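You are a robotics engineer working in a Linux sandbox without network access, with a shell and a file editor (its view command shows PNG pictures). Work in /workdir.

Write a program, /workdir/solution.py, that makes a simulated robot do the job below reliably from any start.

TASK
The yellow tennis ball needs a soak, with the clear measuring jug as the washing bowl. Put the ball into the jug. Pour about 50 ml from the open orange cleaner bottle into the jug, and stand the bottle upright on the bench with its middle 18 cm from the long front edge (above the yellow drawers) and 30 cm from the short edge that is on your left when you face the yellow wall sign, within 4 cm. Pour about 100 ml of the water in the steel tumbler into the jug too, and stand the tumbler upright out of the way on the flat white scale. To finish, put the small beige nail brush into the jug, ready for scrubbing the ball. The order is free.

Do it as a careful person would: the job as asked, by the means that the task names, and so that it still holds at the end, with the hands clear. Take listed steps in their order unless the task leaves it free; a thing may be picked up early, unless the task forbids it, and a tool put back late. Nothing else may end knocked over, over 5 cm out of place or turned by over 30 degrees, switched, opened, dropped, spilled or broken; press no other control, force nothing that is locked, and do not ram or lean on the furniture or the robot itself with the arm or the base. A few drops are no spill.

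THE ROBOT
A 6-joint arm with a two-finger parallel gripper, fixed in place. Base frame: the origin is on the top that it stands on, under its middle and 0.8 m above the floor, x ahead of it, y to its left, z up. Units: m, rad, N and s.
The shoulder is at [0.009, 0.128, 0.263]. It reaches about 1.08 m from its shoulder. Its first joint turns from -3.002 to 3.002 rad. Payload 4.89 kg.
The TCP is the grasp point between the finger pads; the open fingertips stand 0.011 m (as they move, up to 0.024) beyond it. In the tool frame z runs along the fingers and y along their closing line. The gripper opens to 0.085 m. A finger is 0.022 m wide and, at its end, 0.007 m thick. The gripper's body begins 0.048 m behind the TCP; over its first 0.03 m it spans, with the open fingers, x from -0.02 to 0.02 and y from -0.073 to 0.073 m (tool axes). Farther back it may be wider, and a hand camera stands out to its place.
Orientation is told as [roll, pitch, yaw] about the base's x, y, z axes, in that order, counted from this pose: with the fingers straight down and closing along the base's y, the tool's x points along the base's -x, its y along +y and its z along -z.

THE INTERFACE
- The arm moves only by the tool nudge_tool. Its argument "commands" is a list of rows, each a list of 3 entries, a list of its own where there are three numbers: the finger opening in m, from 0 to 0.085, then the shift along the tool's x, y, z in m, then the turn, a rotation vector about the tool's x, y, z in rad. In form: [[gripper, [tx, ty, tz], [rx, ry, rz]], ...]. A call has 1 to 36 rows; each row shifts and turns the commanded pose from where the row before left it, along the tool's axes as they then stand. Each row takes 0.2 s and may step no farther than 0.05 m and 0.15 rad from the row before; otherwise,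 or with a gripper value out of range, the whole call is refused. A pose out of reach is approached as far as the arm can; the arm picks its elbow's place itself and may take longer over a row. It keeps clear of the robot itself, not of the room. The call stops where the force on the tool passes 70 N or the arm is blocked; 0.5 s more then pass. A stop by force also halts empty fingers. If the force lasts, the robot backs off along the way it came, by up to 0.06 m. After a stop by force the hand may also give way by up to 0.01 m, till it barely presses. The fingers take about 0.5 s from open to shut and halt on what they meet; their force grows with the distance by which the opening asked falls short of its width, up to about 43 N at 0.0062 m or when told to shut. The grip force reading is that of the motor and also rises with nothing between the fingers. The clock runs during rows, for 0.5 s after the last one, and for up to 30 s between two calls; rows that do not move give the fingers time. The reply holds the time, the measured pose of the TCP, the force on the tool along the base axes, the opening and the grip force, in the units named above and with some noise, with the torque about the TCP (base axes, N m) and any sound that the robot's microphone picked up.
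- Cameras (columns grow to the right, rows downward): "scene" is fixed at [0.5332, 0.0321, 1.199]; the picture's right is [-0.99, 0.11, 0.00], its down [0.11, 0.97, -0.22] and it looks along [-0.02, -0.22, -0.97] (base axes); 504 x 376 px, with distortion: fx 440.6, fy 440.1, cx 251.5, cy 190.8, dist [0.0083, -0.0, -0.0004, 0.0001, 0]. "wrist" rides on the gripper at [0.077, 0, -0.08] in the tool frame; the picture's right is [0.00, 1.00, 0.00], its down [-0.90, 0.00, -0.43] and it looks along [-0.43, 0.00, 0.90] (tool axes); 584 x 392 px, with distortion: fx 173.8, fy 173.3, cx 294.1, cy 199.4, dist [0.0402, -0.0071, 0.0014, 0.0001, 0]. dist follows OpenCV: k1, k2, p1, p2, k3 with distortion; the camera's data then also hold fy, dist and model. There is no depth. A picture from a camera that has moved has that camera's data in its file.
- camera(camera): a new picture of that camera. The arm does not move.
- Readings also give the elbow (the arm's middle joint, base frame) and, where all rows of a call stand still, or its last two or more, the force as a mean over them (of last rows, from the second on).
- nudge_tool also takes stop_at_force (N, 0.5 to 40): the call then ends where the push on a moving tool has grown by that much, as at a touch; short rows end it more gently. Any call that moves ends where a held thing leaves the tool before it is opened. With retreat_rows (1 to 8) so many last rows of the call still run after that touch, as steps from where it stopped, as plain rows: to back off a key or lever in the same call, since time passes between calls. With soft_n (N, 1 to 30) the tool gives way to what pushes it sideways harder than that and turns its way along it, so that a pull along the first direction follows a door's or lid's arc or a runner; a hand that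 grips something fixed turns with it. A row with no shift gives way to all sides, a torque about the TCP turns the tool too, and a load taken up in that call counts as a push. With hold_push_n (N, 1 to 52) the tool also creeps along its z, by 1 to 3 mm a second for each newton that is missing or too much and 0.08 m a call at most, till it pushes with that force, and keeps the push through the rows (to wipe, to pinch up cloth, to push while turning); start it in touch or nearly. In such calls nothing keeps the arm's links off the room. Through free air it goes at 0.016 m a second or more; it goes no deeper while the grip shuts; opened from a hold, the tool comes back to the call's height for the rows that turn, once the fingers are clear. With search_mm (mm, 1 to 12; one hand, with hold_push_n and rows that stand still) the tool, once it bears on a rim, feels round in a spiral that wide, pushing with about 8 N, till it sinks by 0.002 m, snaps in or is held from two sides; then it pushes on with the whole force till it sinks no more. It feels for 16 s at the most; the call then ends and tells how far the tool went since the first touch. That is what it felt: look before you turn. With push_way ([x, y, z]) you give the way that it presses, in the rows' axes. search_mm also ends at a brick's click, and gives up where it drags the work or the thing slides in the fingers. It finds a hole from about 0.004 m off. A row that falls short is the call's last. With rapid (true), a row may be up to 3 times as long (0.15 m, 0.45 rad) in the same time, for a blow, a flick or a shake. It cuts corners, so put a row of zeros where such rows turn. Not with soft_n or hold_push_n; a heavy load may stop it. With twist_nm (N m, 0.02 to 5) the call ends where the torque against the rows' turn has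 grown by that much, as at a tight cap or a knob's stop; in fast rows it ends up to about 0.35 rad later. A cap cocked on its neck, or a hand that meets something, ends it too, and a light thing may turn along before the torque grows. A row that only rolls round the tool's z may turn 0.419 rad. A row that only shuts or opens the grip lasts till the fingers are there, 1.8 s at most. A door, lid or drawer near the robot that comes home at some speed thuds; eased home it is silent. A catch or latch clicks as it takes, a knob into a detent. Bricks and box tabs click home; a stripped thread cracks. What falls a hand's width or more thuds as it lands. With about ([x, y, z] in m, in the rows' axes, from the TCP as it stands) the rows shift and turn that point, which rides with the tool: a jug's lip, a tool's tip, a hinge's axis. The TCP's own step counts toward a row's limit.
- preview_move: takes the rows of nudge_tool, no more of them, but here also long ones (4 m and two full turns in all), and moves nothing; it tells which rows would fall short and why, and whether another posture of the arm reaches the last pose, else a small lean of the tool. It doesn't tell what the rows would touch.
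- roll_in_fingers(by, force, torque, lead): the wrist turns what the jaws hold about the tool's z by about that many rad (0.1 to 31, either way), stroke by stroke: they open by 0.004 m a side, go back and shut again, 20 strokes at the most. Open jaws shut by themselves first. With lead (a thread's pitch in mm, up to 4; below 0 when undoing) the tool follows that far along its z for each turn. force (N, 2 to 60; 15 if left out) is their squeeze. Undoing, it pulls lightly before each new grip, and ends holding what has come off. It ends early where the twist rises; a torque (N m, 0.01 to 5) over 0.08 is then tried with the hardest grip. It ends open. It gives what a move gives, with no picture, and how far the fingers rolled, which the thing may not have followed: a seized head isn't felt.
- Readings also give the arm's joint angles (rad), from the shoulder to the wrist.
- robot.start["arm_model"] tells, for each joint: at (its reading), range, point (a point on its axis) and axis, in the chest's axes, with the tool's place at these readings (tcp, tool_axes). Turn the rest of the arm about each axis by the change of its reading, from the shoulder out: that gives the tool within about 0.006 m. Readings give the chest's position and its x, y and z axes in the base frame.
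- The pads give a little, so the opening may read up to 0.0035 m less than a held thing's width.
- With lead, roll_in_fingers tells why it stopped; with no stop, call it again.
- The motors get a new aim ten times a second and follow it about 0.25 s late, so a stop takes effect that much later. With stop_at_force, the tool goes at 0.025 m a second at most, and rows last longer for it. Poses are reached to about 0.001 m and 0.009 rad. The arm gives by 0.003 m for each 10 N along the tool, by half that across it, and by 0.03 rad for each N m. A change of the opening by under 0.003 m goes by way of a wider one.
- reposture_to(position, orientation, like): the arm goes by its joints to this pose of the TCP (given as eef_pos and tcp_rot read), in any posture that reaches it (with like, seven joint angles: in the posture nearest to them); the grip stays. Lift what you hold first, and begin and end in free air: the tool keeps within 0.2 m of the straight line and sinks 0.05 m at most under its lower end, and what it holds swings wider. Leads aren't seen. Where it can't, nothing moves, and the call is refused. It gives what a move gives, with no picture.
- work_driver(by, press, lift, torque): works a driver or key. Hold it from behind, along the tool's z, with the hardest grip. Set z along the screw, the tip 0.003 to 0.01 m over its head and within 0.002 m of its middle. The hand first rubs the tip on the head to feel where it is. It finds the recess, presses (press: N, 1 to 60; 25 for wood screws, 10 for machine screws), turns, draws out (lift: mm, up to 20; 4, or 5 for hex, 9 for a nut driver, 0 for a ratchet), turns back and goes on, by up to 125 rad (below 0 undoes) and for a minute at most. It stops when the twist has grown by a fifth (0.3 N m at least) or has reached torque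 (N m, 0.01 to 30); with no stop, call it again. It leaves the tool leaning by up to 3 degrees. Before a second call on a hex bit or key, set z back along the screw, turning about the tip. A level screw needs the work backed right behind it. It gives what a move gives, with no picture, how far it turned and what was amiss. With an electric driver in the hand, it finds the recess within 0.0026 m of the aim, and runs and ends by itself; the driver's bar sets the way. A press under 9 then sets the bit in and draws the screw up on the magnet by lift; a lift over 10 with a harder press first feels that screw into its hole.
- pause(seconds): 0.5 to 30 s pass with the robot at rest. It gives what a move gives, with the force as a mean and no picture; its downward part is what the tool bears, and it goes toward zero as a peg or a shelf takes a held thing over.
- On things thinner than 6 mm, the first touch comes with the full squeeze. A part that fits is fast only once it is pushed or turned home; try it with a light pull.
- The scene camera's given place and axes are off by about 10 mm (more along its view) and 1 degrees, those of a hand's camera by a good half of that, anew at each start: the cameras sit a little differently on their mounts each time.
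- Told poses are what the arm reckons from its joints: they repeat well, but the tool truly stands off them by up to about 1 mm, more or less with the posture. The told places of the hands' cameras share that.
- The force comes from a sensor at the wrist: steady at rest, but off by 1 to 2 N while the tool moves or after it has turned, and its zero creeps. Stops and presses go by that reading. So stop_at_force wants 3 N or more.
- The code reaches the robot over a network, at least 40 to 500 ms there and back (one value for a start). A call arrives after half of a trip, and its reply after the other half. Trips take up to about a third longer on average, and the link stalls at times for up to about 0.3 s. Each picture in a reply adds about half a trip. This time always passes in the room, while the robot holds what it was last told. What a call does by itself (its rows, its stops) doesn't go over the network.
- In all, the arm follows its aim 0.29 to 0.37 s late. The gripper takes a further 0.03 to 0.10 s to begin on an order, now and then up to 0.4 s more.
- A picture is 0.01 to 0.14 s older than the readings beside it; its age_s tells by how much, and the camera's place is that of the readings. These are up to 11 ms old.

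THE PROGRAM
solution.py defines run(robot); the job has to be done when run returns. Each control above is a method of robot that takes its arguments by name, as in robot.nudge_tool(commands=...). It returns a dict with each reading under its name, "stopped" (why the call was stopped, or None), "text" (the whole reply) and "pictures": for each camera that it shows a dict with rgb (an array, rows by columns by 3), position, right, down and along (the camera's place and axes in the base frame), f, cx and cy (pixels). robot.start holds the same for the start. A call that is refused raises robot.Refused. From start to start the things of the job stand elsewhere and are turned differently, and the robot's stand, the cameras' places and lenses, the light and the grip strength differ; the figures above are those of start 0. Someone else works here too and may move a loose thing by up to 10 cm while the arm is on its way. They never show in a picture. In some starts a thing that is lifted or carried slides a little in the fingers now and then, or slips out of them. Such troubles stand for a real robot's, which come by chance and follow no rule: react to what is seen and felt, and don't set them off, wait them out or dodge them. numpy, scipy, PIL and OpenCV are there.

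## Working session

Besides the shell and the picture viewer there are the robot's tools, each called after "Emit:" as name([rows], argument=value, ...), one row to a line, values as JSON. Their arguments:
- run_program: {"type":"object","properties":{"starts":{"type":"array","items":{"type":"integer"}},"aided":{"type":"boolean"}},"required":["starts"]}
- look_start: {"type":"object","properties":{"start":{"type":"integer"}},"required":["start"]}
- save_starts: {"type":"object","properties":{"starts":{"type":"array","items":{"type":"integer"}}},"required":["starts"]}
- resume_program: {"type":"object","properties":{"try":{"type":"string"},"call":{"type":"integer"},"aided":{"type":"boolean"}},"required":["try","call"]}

Start 0 reads:
time: 0.0
eef_pos: [0.5159, 0.3259, 0.4589]
tcp_rot: [0.002, 0.002, 0.0]
wrist_force: [0.0, 0.0, 0.0]
moment: [0.0, 0.0, 0.0]
gripper_width: 0.0853
grip_force: 0.1
joint angles: [0.379, 0.124, 0.0, 1.405, 1.529, 1.569, 0.379]
elbow: [0.1059, 0.0257, 0.6851]
chest position: [-0.0, 0.0, 0.2633]
chest axes: [[1.0, 0.0, 0.0], [0.0, 1.0, 0.0], [0.0, 0.0, 1.0]]
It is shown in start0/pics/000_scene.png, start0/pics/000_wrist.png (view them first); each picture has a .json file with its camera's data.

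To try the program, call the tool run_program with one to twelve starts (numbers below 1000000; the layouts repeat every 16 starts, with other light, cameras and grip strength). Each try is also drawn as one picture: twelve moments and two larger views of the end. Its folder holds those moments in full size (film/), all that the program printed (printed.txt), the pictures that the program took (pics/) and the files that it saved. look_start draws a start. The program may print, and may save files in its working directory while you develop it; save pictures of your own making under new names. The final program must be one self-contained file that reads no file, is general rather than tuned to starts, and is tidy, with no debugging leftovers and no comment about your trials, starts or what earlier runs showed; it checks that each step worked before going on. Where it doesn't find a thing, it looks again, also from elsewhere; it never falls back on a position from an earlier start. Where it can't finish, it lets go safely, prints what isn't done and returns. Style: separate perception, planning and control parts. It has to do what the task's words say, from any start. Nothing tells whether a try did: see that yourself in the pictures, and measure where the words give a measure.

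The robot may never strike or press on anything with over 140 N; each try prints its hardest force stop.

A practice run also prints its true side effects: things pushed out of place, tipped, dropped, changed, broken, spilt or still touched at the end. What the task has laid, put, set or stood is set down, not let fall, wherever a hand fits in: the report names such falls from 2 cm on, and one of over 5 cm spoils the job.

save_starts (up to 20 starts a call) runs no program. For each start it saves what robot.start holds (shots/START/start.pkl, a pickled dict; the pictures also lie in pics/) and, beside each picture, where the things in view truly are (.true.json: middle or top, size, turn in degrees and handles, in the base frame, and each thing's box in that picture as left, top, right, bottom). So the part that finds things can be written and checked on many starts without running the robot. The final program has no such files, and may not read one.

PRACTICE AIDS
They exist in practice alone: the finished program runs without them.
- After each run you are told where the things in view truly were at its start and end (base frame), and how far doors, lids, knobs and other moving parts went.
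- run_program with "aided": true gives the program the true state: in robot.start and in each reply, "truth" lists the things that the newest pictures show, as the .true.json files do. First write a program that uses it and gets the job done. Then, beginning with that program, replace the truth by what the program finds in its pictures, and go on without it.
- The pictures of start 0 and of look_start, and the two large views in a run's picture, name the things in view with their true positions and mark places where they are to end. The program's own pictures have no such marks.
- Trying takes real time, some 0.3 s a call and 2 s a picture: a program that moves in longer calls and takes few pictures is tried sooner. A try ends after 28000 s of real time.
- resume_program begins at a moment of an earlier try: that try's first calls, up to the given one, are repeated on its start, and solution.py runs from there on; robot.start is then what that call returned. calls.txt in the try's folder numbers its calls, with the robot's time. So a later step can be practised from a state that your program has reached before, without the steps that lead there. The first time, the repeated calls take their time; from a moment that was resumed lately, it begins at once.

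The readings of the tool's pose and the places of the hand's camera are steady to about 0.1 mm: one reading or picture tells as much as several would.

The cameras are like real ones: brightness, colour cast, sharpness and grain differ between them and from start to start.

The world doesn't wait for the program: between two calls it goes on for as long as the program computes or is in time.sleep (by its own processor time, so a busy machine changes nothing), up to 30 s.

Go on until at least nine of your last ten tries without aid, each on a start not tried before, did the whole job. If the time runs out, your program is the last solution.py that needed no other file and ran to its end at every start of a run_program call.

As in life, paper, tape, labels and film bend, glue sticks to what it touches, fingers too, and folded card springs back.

```bash
cd /workdir; ls -laR . | head -50; cat start0/pics/*.json; nproc; free -g; python3 -c "import numpy, scipy, cv2, PIL; print(numpy.__version__, scipy.__version__, cv2.__version__, PIL.__version__)"; pip list 2>/dev/null
```

```text
.:
total 16
drwxr-xr-x  4 agent agent 4096 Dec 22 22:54 .
drwxr-xr-x 22 root  root  4096 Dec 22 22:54 ..
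drwxr-xr-x  2 agent agent 4096 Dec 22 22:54 pics
drwxr-xr-x  3 agent agent 4096 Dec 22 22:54 start0

./pics:
total 8
drwxr-xr-x 2 agent agent 4096 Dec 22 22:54 .
drwxr-xr-x 4 agent agent 4096 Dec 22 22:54 ..

./start0:
total 12
drwxr-xr-x 3 agent agent 4096 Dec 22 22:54 .
drwxr-xr-x 4 agent agent 4096 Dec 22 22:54 ..
drwxr-xr-x 2 agent agent 4096 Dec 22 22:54 pics

./start0/pics:
total 592
drwxr-xr-x 2 agent agent   4096 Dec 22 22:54 .
drwxr-xr-x 3 agent agent   4096 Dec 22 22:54 ..
-rw-r--r-- 1 agent agent    271 Jan  1  1970 000_scene.json
-rw-r--r-- 1 agent agent 236577 Jan  1  1970 000_scene.png
-rw-r--r-- 1 agent agent    273 Jan  1  1970 000_wrist.json
-rw-r--r-- 1 agent agent 348514 Jan  1  1970 000_wrist.png
{"position": [0.5332, 0.0321, 1.199], "right": [-0.994, 0.1097, 0.0], "down": [0.1069, 0.9687, -0.224], "along": [-0.0246, -0.2226, -0.9746], "f": 440.6, "cx": 251.5, "cy": 190.8, "fy": 440.1, "dist": [0.0083, -0.0, -0.0004, 0.0001, 0], "model": "radial", "age_s": 0.047}{"position": [0.4394, 0.3253, 0.5366], "right": [0.0016, 1.0, -0.0006], "down": [0.903, -0.0012, 0.4297], "along": [0.4297, -0.0013, -0.903], "f": 173.8, "cx": 294.1, "cy": 199.4, "fy": 173.3, "dist": [0.0402, -0.0071, 0.0014, 0.0001, 0], "model": "radial", "age_s": 0.021}2
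               total        used        free      shared  buff/cache   available
Mem:               3           0           3           0           0           3
Swap:              0           0           0
2.3.5 1.16.1 4.12.0 12.3.0
```

View /workdir/start0/pics/000_scene.png

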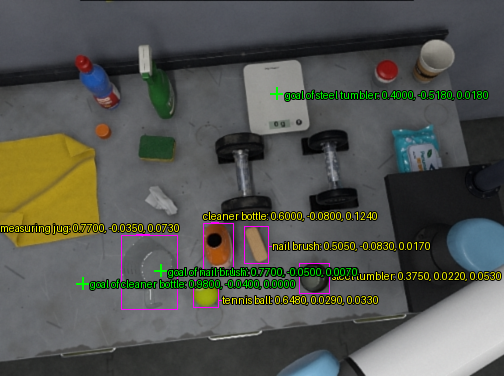

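View /workdir/start0/pics/000_wrist.png

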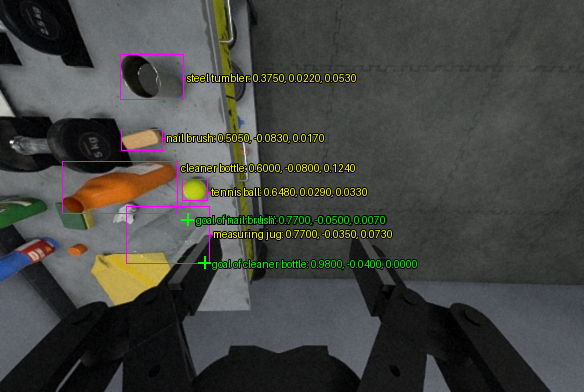

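Emit:
save_starts(starts=[0,1,2,3,4,5,6,7,8,9,10,11,12,13,14,15])

```text
shots/0: start.pkl, pics/000_scene.true.json, pics/000_wrist.true.json
shots/1: start.pkl, pics/000_scene.true.json, pics/000_wrist.true.json
shots/2: start.pkl, pics/000_scene.true.json, pics/000_wrist.true.json
shots/3: start.pkl, pics/000_scene.true.json, pics/000_wrist.true.json
shots/4: start.pkl, pics/000_scene.true.json, pics/000_wrist.true.json
shots/5: start.pkl, pics/000_scene.true.json, pics/000_wrist.true.json
shots/6: start.pkl, pics/000_scene.true.json, pics/000_wrist.true.json
shots/7: start.pkl, pics/000_scene.true.json, pics/000_wrist.true.json
shots/8: start.pkl, pics/000_scene.true.json, pics/000_wrist.true.json
shots/9: start.pkl, pics/000_scene.true.json, pics/000_wrist.true.json
shots/10: start.pkl, pics/000_scene.true.json, pics/000_wrist.true.json
shots/11: start.pkl, pics/000_scene.true.json, pics/000_wrist.true.json
shots/12: start.pkl, pics/000_scene.true.json, pics/000_wrist.true.json
shots/13: start.pkl, pics/000_scene.true.json, pics/000_wrist.true.json
shots/14: start.pkl, pics/000_scene.true.json, pics/000_wrist.true.json
shots/15: start.pkl, pics/000_scene.true.json, pics/000_wrist.true.json
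```

Emit:
look_start(start=1)

```text
time: 0.0
eef_pos: [0.4866, -0.0097, 0.3991]
tcp_rot: [0.0, 0.002, 0.0]
wrist_force: [0.0, 0.0, 0.0]
moment: [0.0, 0.0, 0.0]
gripper_width: 0.0851
grip_force: 0.0
joint angles: [-0.34, -0.201, 0.0, 1.869, 1.667, 1.573, -0.342]
elbow: [-0.0172, 0.035, 0.6798]
chest position: [-0.0001, 0.0, 0.2631]
chest axes: [[1.0, 0.0, 0.0], [0.0, 1.0, 0.0], [0.0, 0.0, 1.0]]
pictures: runs/002_start1/pics/000_scene.png, runs/002_start1/pics/000_wrist.png
```

```bash
cd /workdir; ls -R shots/0 runs; cat shots/0/pics/000_scene.true.json; echo; cat shots/0/pics/000_wrist.true.json; echo; python3 -c "
import pickle
s=pickle.load(open('shots/0/start.pkl','rb'))
for k,v in s.items():
    if k=='pictures':
        for c,p in v.items(): print(c,{a:(b if a!='rgb' else b.shape) for a,b in p.items()})
    else: print(k,repr(v))
"
```

```text
runs:
002_start1

runs/002_start1:
pics

runs/002_start1/pics:
000_scene.json
000_scene.png
000_wrist.json
000_wrist.png

shots/0:
pics
start.pkl

shots/0/pics:
000_scene.json
000_scene.png
000_scene.true.json
000_wrist.json
000_wrist.png
000_wrist.true.json
{"time_s": 0.0, "things": [{"name": "tennis ball", "centre": [0.648, 0.029, 0.033], "size": [0.066, 0.066, 0.066], "yaw": 97.0, "tilt": 0, "foot_top_z": [0.0, 0.066], "box": [193, 280, 218, 307]}, {"name": "measuring jug", "centre": [0.77, -0.035, 0.073], "size": [0.173, 0.12, 0.145], "yaw": 90.0, "tilt": 0, "foot_top_z": [0.0, 0.145], "handles": [[0.77, 0.045, 0.08]], "box": [121, 235, 177, 309]}, {"name": "cleaner bottle", "centre": [0.6, -0.08, 0.124], "size": [0.1, 0.062, 0.248], "yaw": 90.0, "tilt": 0, "foot_top_z": [0.0, 0.248], "box": [203, 223, 233, 269]}, {"name": "cleaning bench top", "top": [0.58, -0.24, 0.0], "size": [0.72, 1.36], "yaw": 90.0}, {"name":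 "steel tumbler", "centre": [0.375, 0.022, 0.053], "size": [0.072, 0.07, 0.106], "yaw": -170.0, "tilt": 0, "foot_top_z": [0.0, 0.106], "box": [299, 263, 329, 293]}, {"name": "kitchen scale pan", "top": [0.4, -0.518, 0.018], "size": [0.146, 0.14], "yaw": -180.0}, {"name": "nail brush", "centre": [0.505, -0.083, 0.017], "size": [0.095, 0.036, 0.034], "yaw": 105.0, "tilt": 0, "foot_top_z": [0.0, 0.034], "box": [244, 226, 268, 263]}]}
{"time_s": 0.0, "things": [{"name": "tennis ball", "centre": [0.648, 0.029, 0.033], "size": [0.066, 0.066, 0.066], "yaw": 97.0, "tilt": 0, "foot_top_z": [0.0, 0.066], "box": [182, 179, 207, 200]}, {"name": "measuring jug", "centre": [0.77, -0.035, 0.073], "size": [0.173, 0.12, 0.145], "yaw": 90.0, "tilt": 0, "foot_top_z": [0.0, 0.145], "handles": [[0.77, 0.045, 0.08]], "box": [126, 206, 209, 263]}, {"name": "cleaner bottle", "centre": [0.6, -0.08, 0.124], "size": [0.1, 0.062, 0.248], "yaw": 90.0, "tilt": 0, "foot_top_z": [0.0, 0.248], "box": [62, 161, 177, 213]}, {"name": "cleaning bench top", "top": [0.58, -0.24, 0.0], "size": [0.72, 1.36], "yaw": 90.0}, {"name": "steel tumbler", "centre": [0.375, 0.022, 0.053], "size": [0.072, 0.07, 0.106], "yaw": -170.0, "tilt": 0, "foot_top_z": [0.0, 0.106], "box": [120, 54, 183, 99]}, {"name": "kitchen scale pan", "top": [0.4, -0.518, 0.018], "size": [0.146, 0.14], "yaw": -180.0}, {"name": "nail brush", "centre": [0.505, -0.083, 0.017], "size": [0.095, 0.036, 0.034], "yaw": 105.0, "tilt": 0, "foot_top_z": [0.0, 0.034], "box": [121, 129, 162, 150]}]}
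stopped None
text 'time: 0.0\neef_pos: [0.5159, 0.3259, 0.4589]\ntcp_rot: [0.002, 0.002, 0.0]\nwrist_force: [0.0, 0.0, 0.0]\nmoment: [0.0, 0.0, 0.0]\ngripper_width: 0.0853\ngrip_force: 0.1\njoint angles: [0.379, 0.124, 0.0, 1.405, 1.529, 1.569, 0.379]\nelbow: [0.1059, 0.0257, 0.6851]\nchest position: [-0.0, 0.0, 0.2633]\nchest axes: [[1.0, 0.0, 0.0], [0.0, 1.0, 0.0], [0.0, 0.0, 1.0]]'
time 0.0
eef_pos [0.5159, 0.3259, 0.4589]
tcp_rot [0.002, 0.002, 0.0]
wrist_force [0.0, 0.0, 0.0]
moment [0.0, 0.0, 0.0]
gripper_width 0.0853
grip_force 0.1
joint angles [0.379, 0.124, 0.0, 1.405, 1.529, 1.569, 0.379]
elbow [0.1059, 0.0257, 0.6851]
chest position [-0.0, 0.0, 0.2633]
chest axes [[1.0, 0.0, 0.0], [0.0, 1.0, 0.0], [0.0, 0.0, 1.0]]
scene {'position': array([0.5332, 0.0321, 1.199 ]), 'right': array([-0.994 ,  0.1097,  0.    ]), 'down': array([ 0.1069,  0.9687, -0.224 ]), 'along': array([-0.0246, -0.2226, -0.9746]), 'f': 440.6, 'cx': 251.5, 'cy': 190.8, 'fy': 440.1, 'dist': array([ 0.0083, -0.    , -0.0004,  0.0001,  0.    ]), 'model': 'radial', 'age_s': 0.047, 'rgb': (376, 504, 3)}
wrist {'position': array([0.4394, 0.3253, 0.5366]), 'right': array([ 1.6e-03,  1.0e+00, -6.0e-04]), 'down': array([ 0.903 , -0.0012,  0.4297]), 'along': array([ 0.4297, -0.0013, -0.903 ]), 'f': 173.8, 'cx': 294.1, 'cy': 199.4, 'fy': 173.3, 'dist': array([ 0.0402, -0.0071,  0.0014,  0.0001,  0.    ]), 'model': 'radial', 'age_s': 0.021, 'rgb': (392, 584, 3)}
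arm_model {'at': [0.37856, 0.12444, 0.0, 1.40499, 1.52891, 1.56957, 0.37909], 'range': [[-2.96706, 2.96706], [-1.65806, 1.95477], [0.0, 0.0], [0.03491, 2.86234], [-1.15192, 4.76475], [-2.96706, 2.96706], [-3.05433, 3.05433]], 'point': [[0.06, 0.0, 0.0], [0.009, 0.1282, 0.0], [0.009, 0.1282, 0.0], [0.1065, 0.026, 0.4217], [0.4704, 0.1707, 0.4379], [0.4235, 0.2888, 0.4379], [0.5163, 0.3258, 0.3378]], 'axis': [[0.0, 0.0, 1.0], [-0.3696, 0.9292, 0.0], [0.0, 0.0, 0.0], [-0.3696, 0.9292, 0.0], [0.3696, -0.9292, 0.0], [-0.9292, -0.3696, 0.0007], [-0.0011, 0.0009, -1.0]], 'slides': [False, False, False, False, False, False, False], 'tcp': [0.5161, 0.3259, 0.1958], 'tool_axes': [[-1.0, 0.0006, 0.0011], [0.0006, 1.0, 0.0009], [-0.0011, 0.0009, -1.0]]}
```

```bash
cd /workdir; mkdir -p tmp; python3 -c "
from PIL import Image
for n in range(4):
    W=Image.new('RGB',(504*2,376*2))
    for i in range(4):
        W.paste(Image.open(f'shots/{n*4+i}/pics/000_scene.png'),((i%2)*504,(i//2)*376))
    W.resize((1512,1128),Image.LANCZOS).save(f'tmp/scenes{n}.png')
"
```

```text
(no output)
```

View /workdir/tmp/scenes0.png

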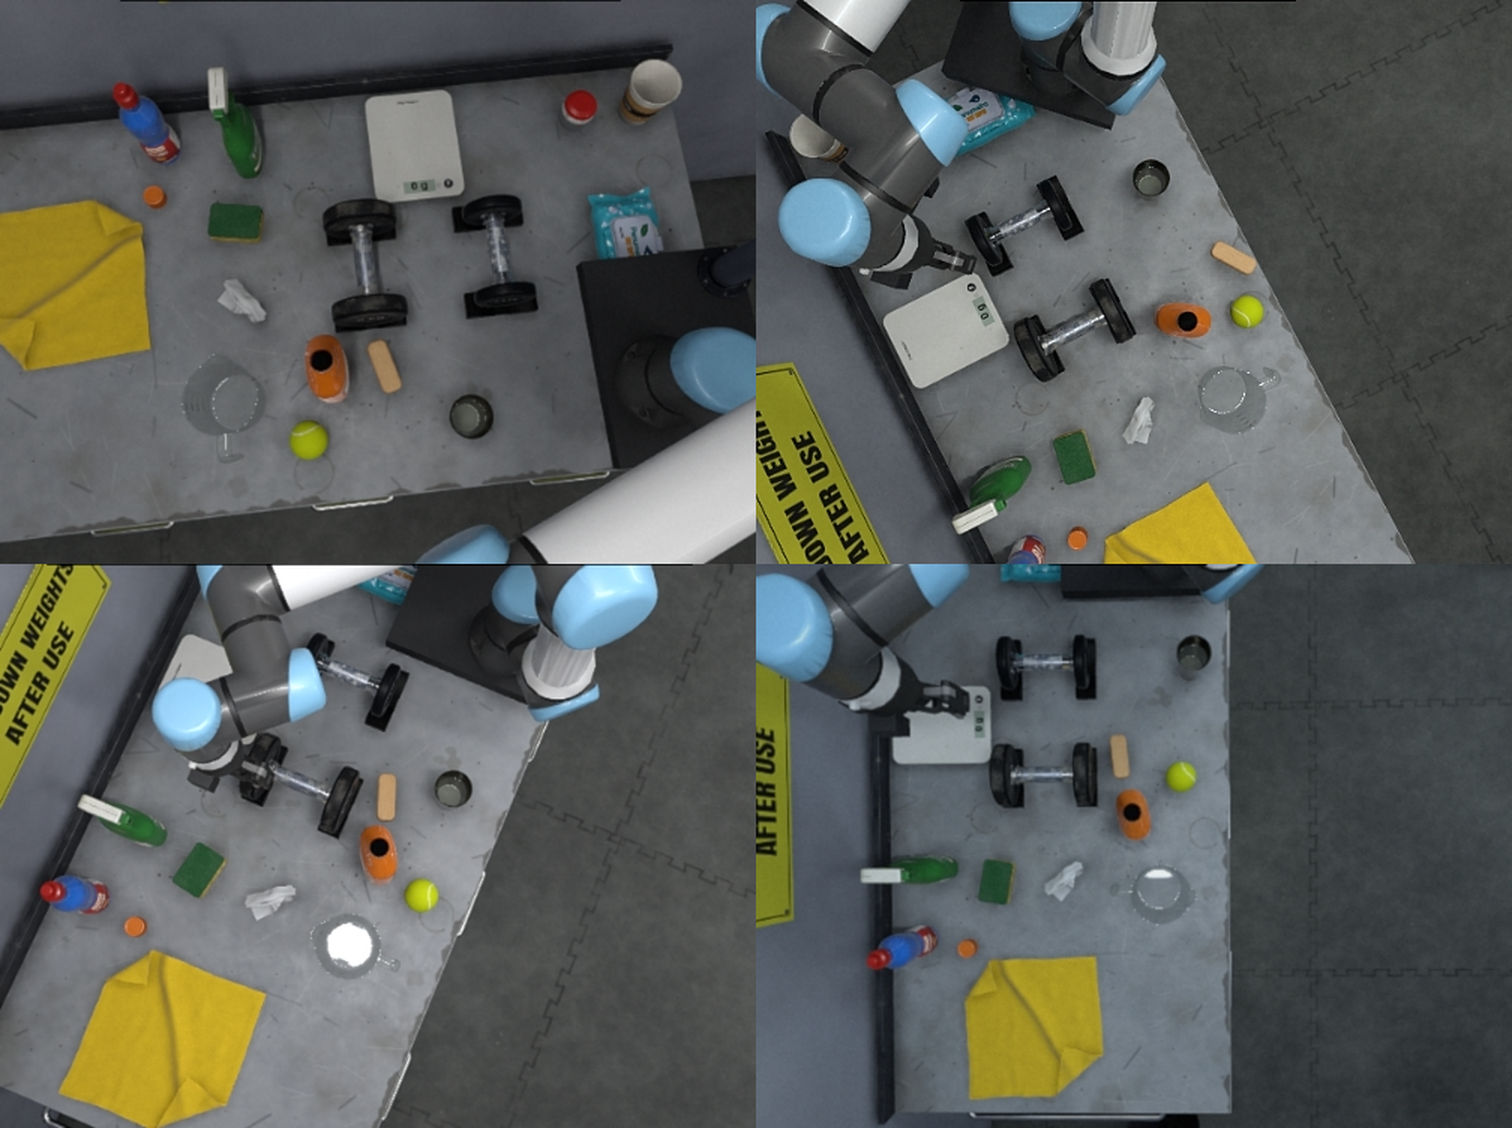

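View /workdir/tmp/scenes1.png

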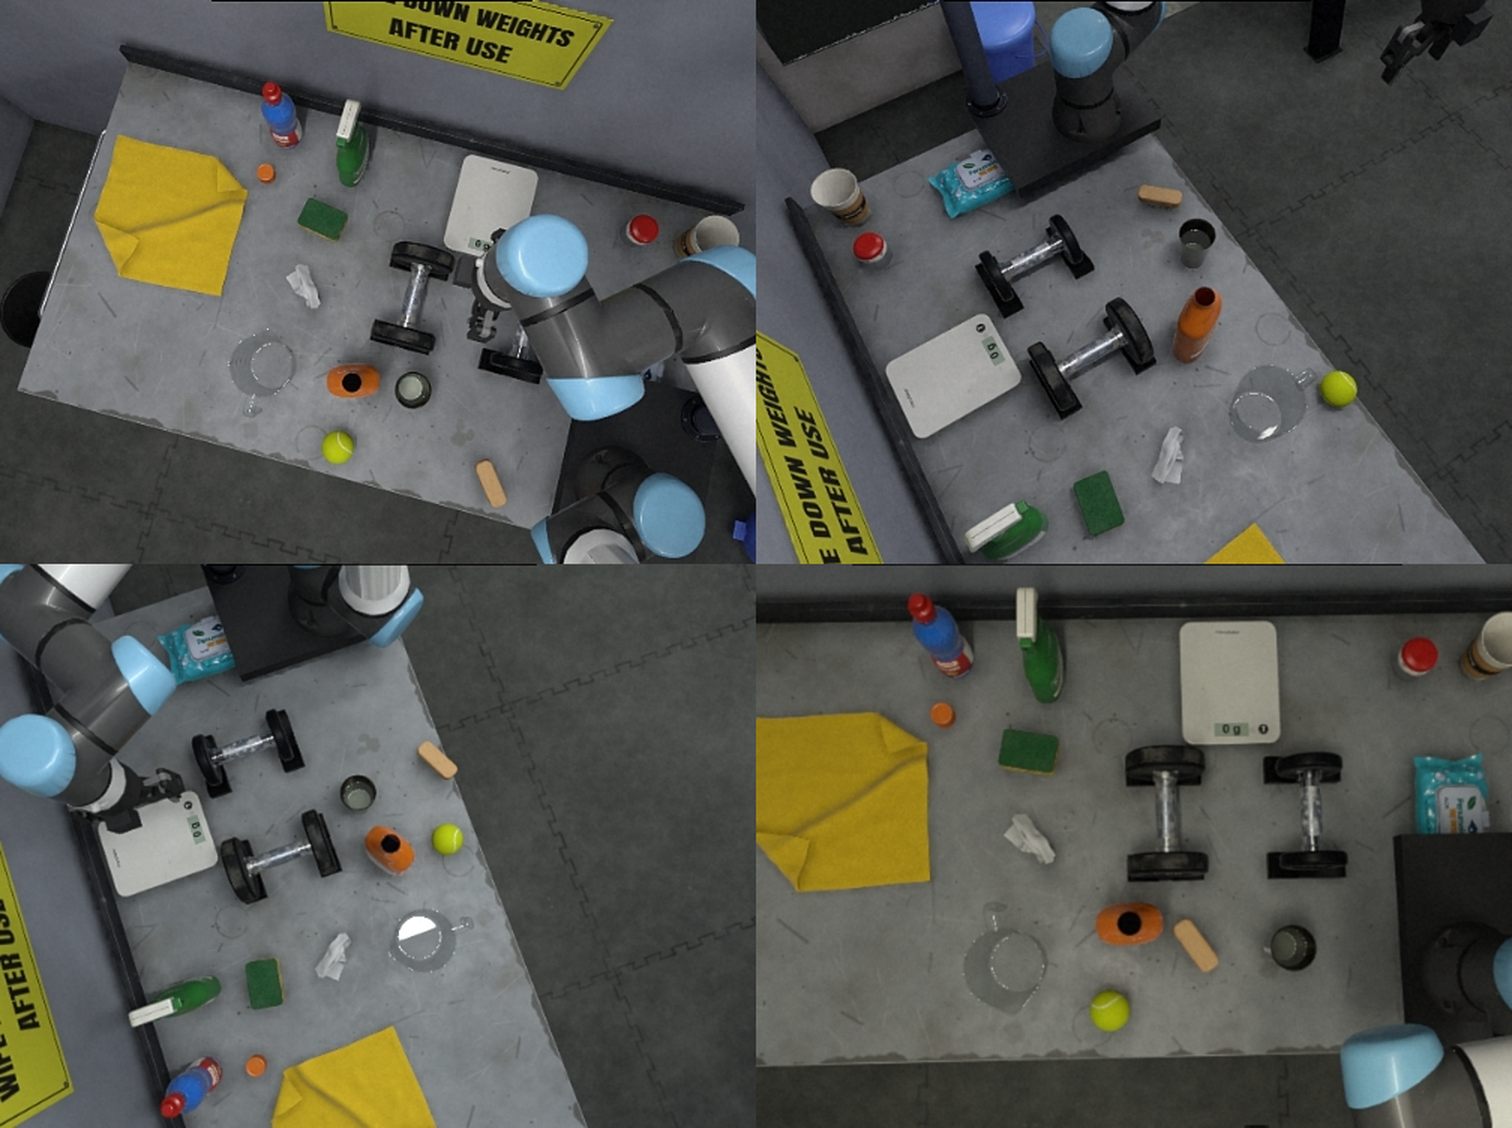

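View /workdir/tmp/scenes2.png

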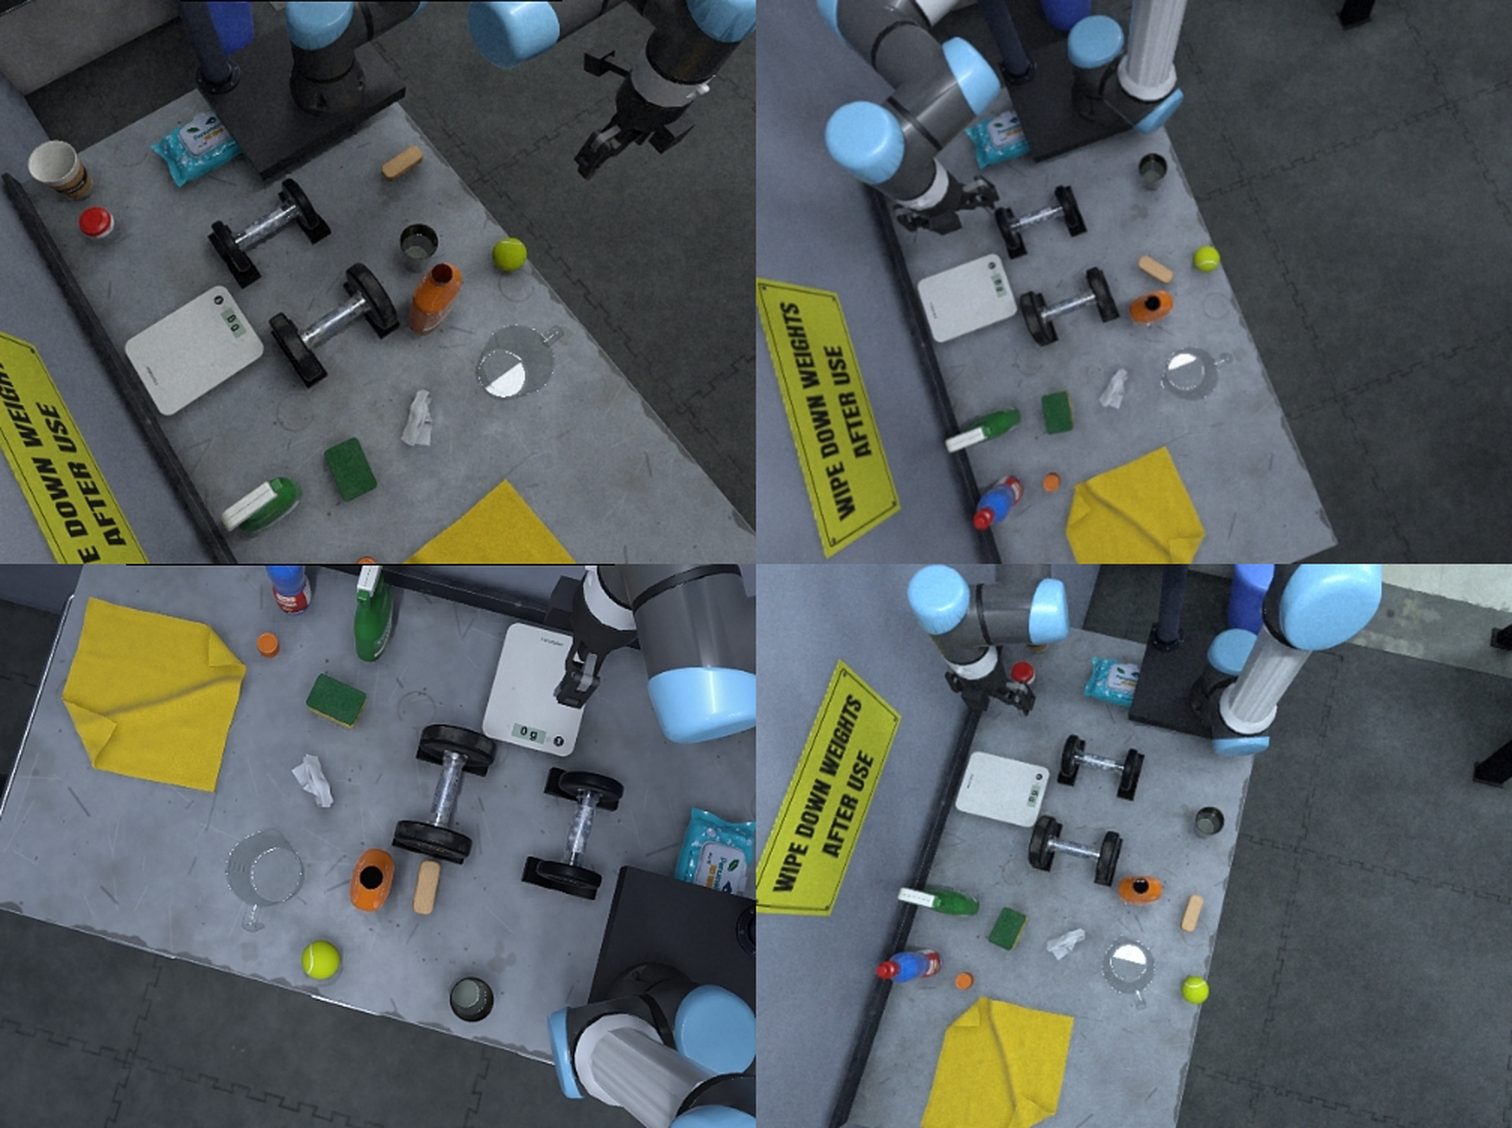

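View /workdir/tmp/scenes3.png

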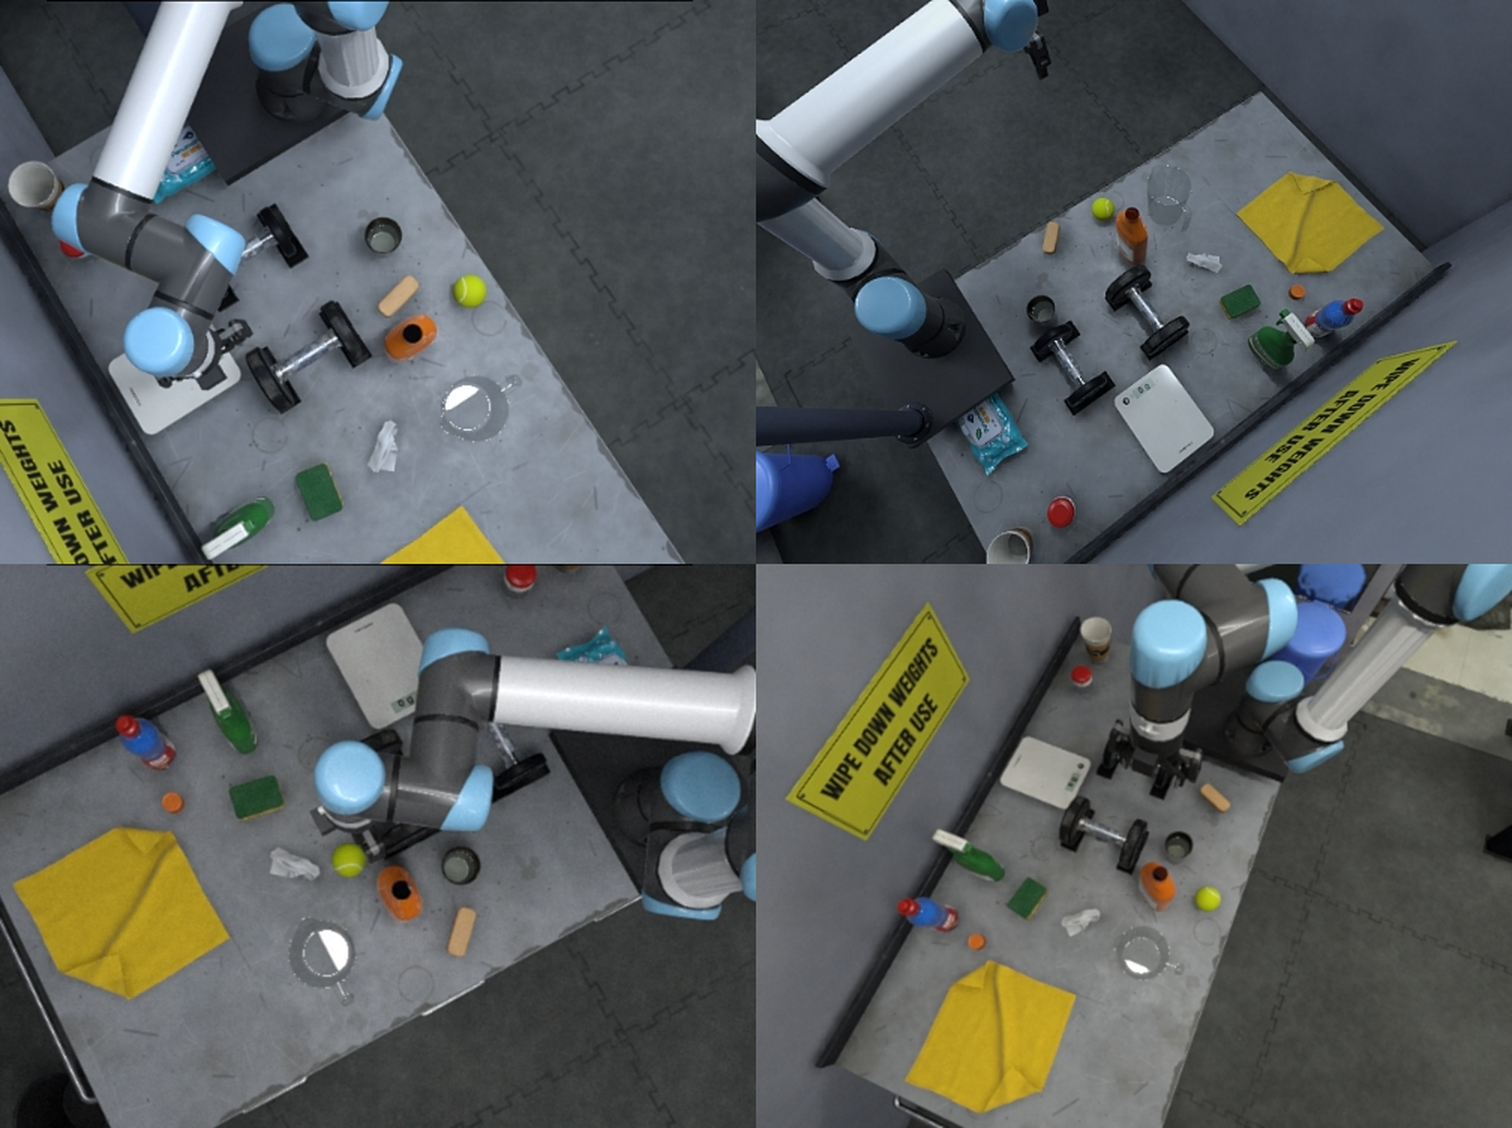

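```bash
cd /workdir; python3 -c "
import json,pickle
for i in range(16):
    t=json.load(open(f'shots/{i}/pics/000_scene.true.json'))
    s=pickle.load(open(f'shots/{i}/start.pkl','rb'))
    print(i,s['eef_pos'],s['pictures']['scene']['position'],s['pictures']['scene']['f'],s['pictures']['wrist']['f'])
    for o in t['things']:
        print('    ',o['name'][:14].ljust(14),o.get('centre',o.get('top')),o['size'],o['yaw'],o.get('handles',''))
"
```

```text
0 [0.5159, 0.3259, 0.4589] [0.5332 0.0321 1.199 ] 440.6 173.8
     tennis ball    [0.648, 0.029, 0.033] [0.066, 0.066, 0.066] 97.0 
     measuring jug  [0.77, -0.035, 0.073] [0.173, 0.12, 0.145] 90.0 [[0.77, 0.045, 0.08]]
     cleaner bottle [0.6, -0.08, 0.124] [0.1, 0.062, 0.248] 90.0 
     cleaning bench [0.58, -0.24, 0.0] [0.72, 1.36] 90.0 
     steel tumbler  [0.375, 0.022, 0.053] [0.072, 0.07, 0.106] -170.0 
     kitchen scale  [0.4, -0.518, 0.018] [0.146, 0.14] -180.0 
     nail brush     [0.505, -0.083, 0.017] [0.095, 0.036, 0.034] 105.0 
1 [0.4866, -0.0097, 0.3991] [0.4729 0.2827 1.2103] 383.3 173.8
     tennis ball    [0.411, 0.503, 0.033] [0.066, 0.066, 0.066] 145.0 
     measuring jug  [0.569, 0.519, 0.073] [0.173, 0.12, 0.145] 135.0 [[0.513, 0.576, 0.08]]
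     cleaner bottle [0.467, 0.375, 0.124] [0.1, 0.062, 0.248] 102.0 
     cleaning bench [0.58, 0.24, 0.0] [0.72, 1.36] 135.0 
     steel tumbler  [0.226, 0.237, 0.053] [0.072, 0.07, 0.106] -175.0 
     kitchen scale  [0.649, -0.083, 0.018] [0.146, 0.14] -135.0 
     nail brush     [0.313, 0.445, 0.017] [0.095, 0.036, 0.034] 79.0 
     short two and  [0.382, 0.014, 0.059] [0.108, 0.181, 0.108] -135.0 
     short five kil [0.552, 0.184, 0.073] [0.132, 0.199, 0.132] -135.0 Traceback (most recent call last):
  File "<string>", line 8, in <module>
    print('    ',o['name'][:14].ljust(14),o.get('centre',o.get('top')),o['size'],o['yaw'],o.get('handles',''))
                                                                       ~^^^^^^^^
KeyError: 'size'
```

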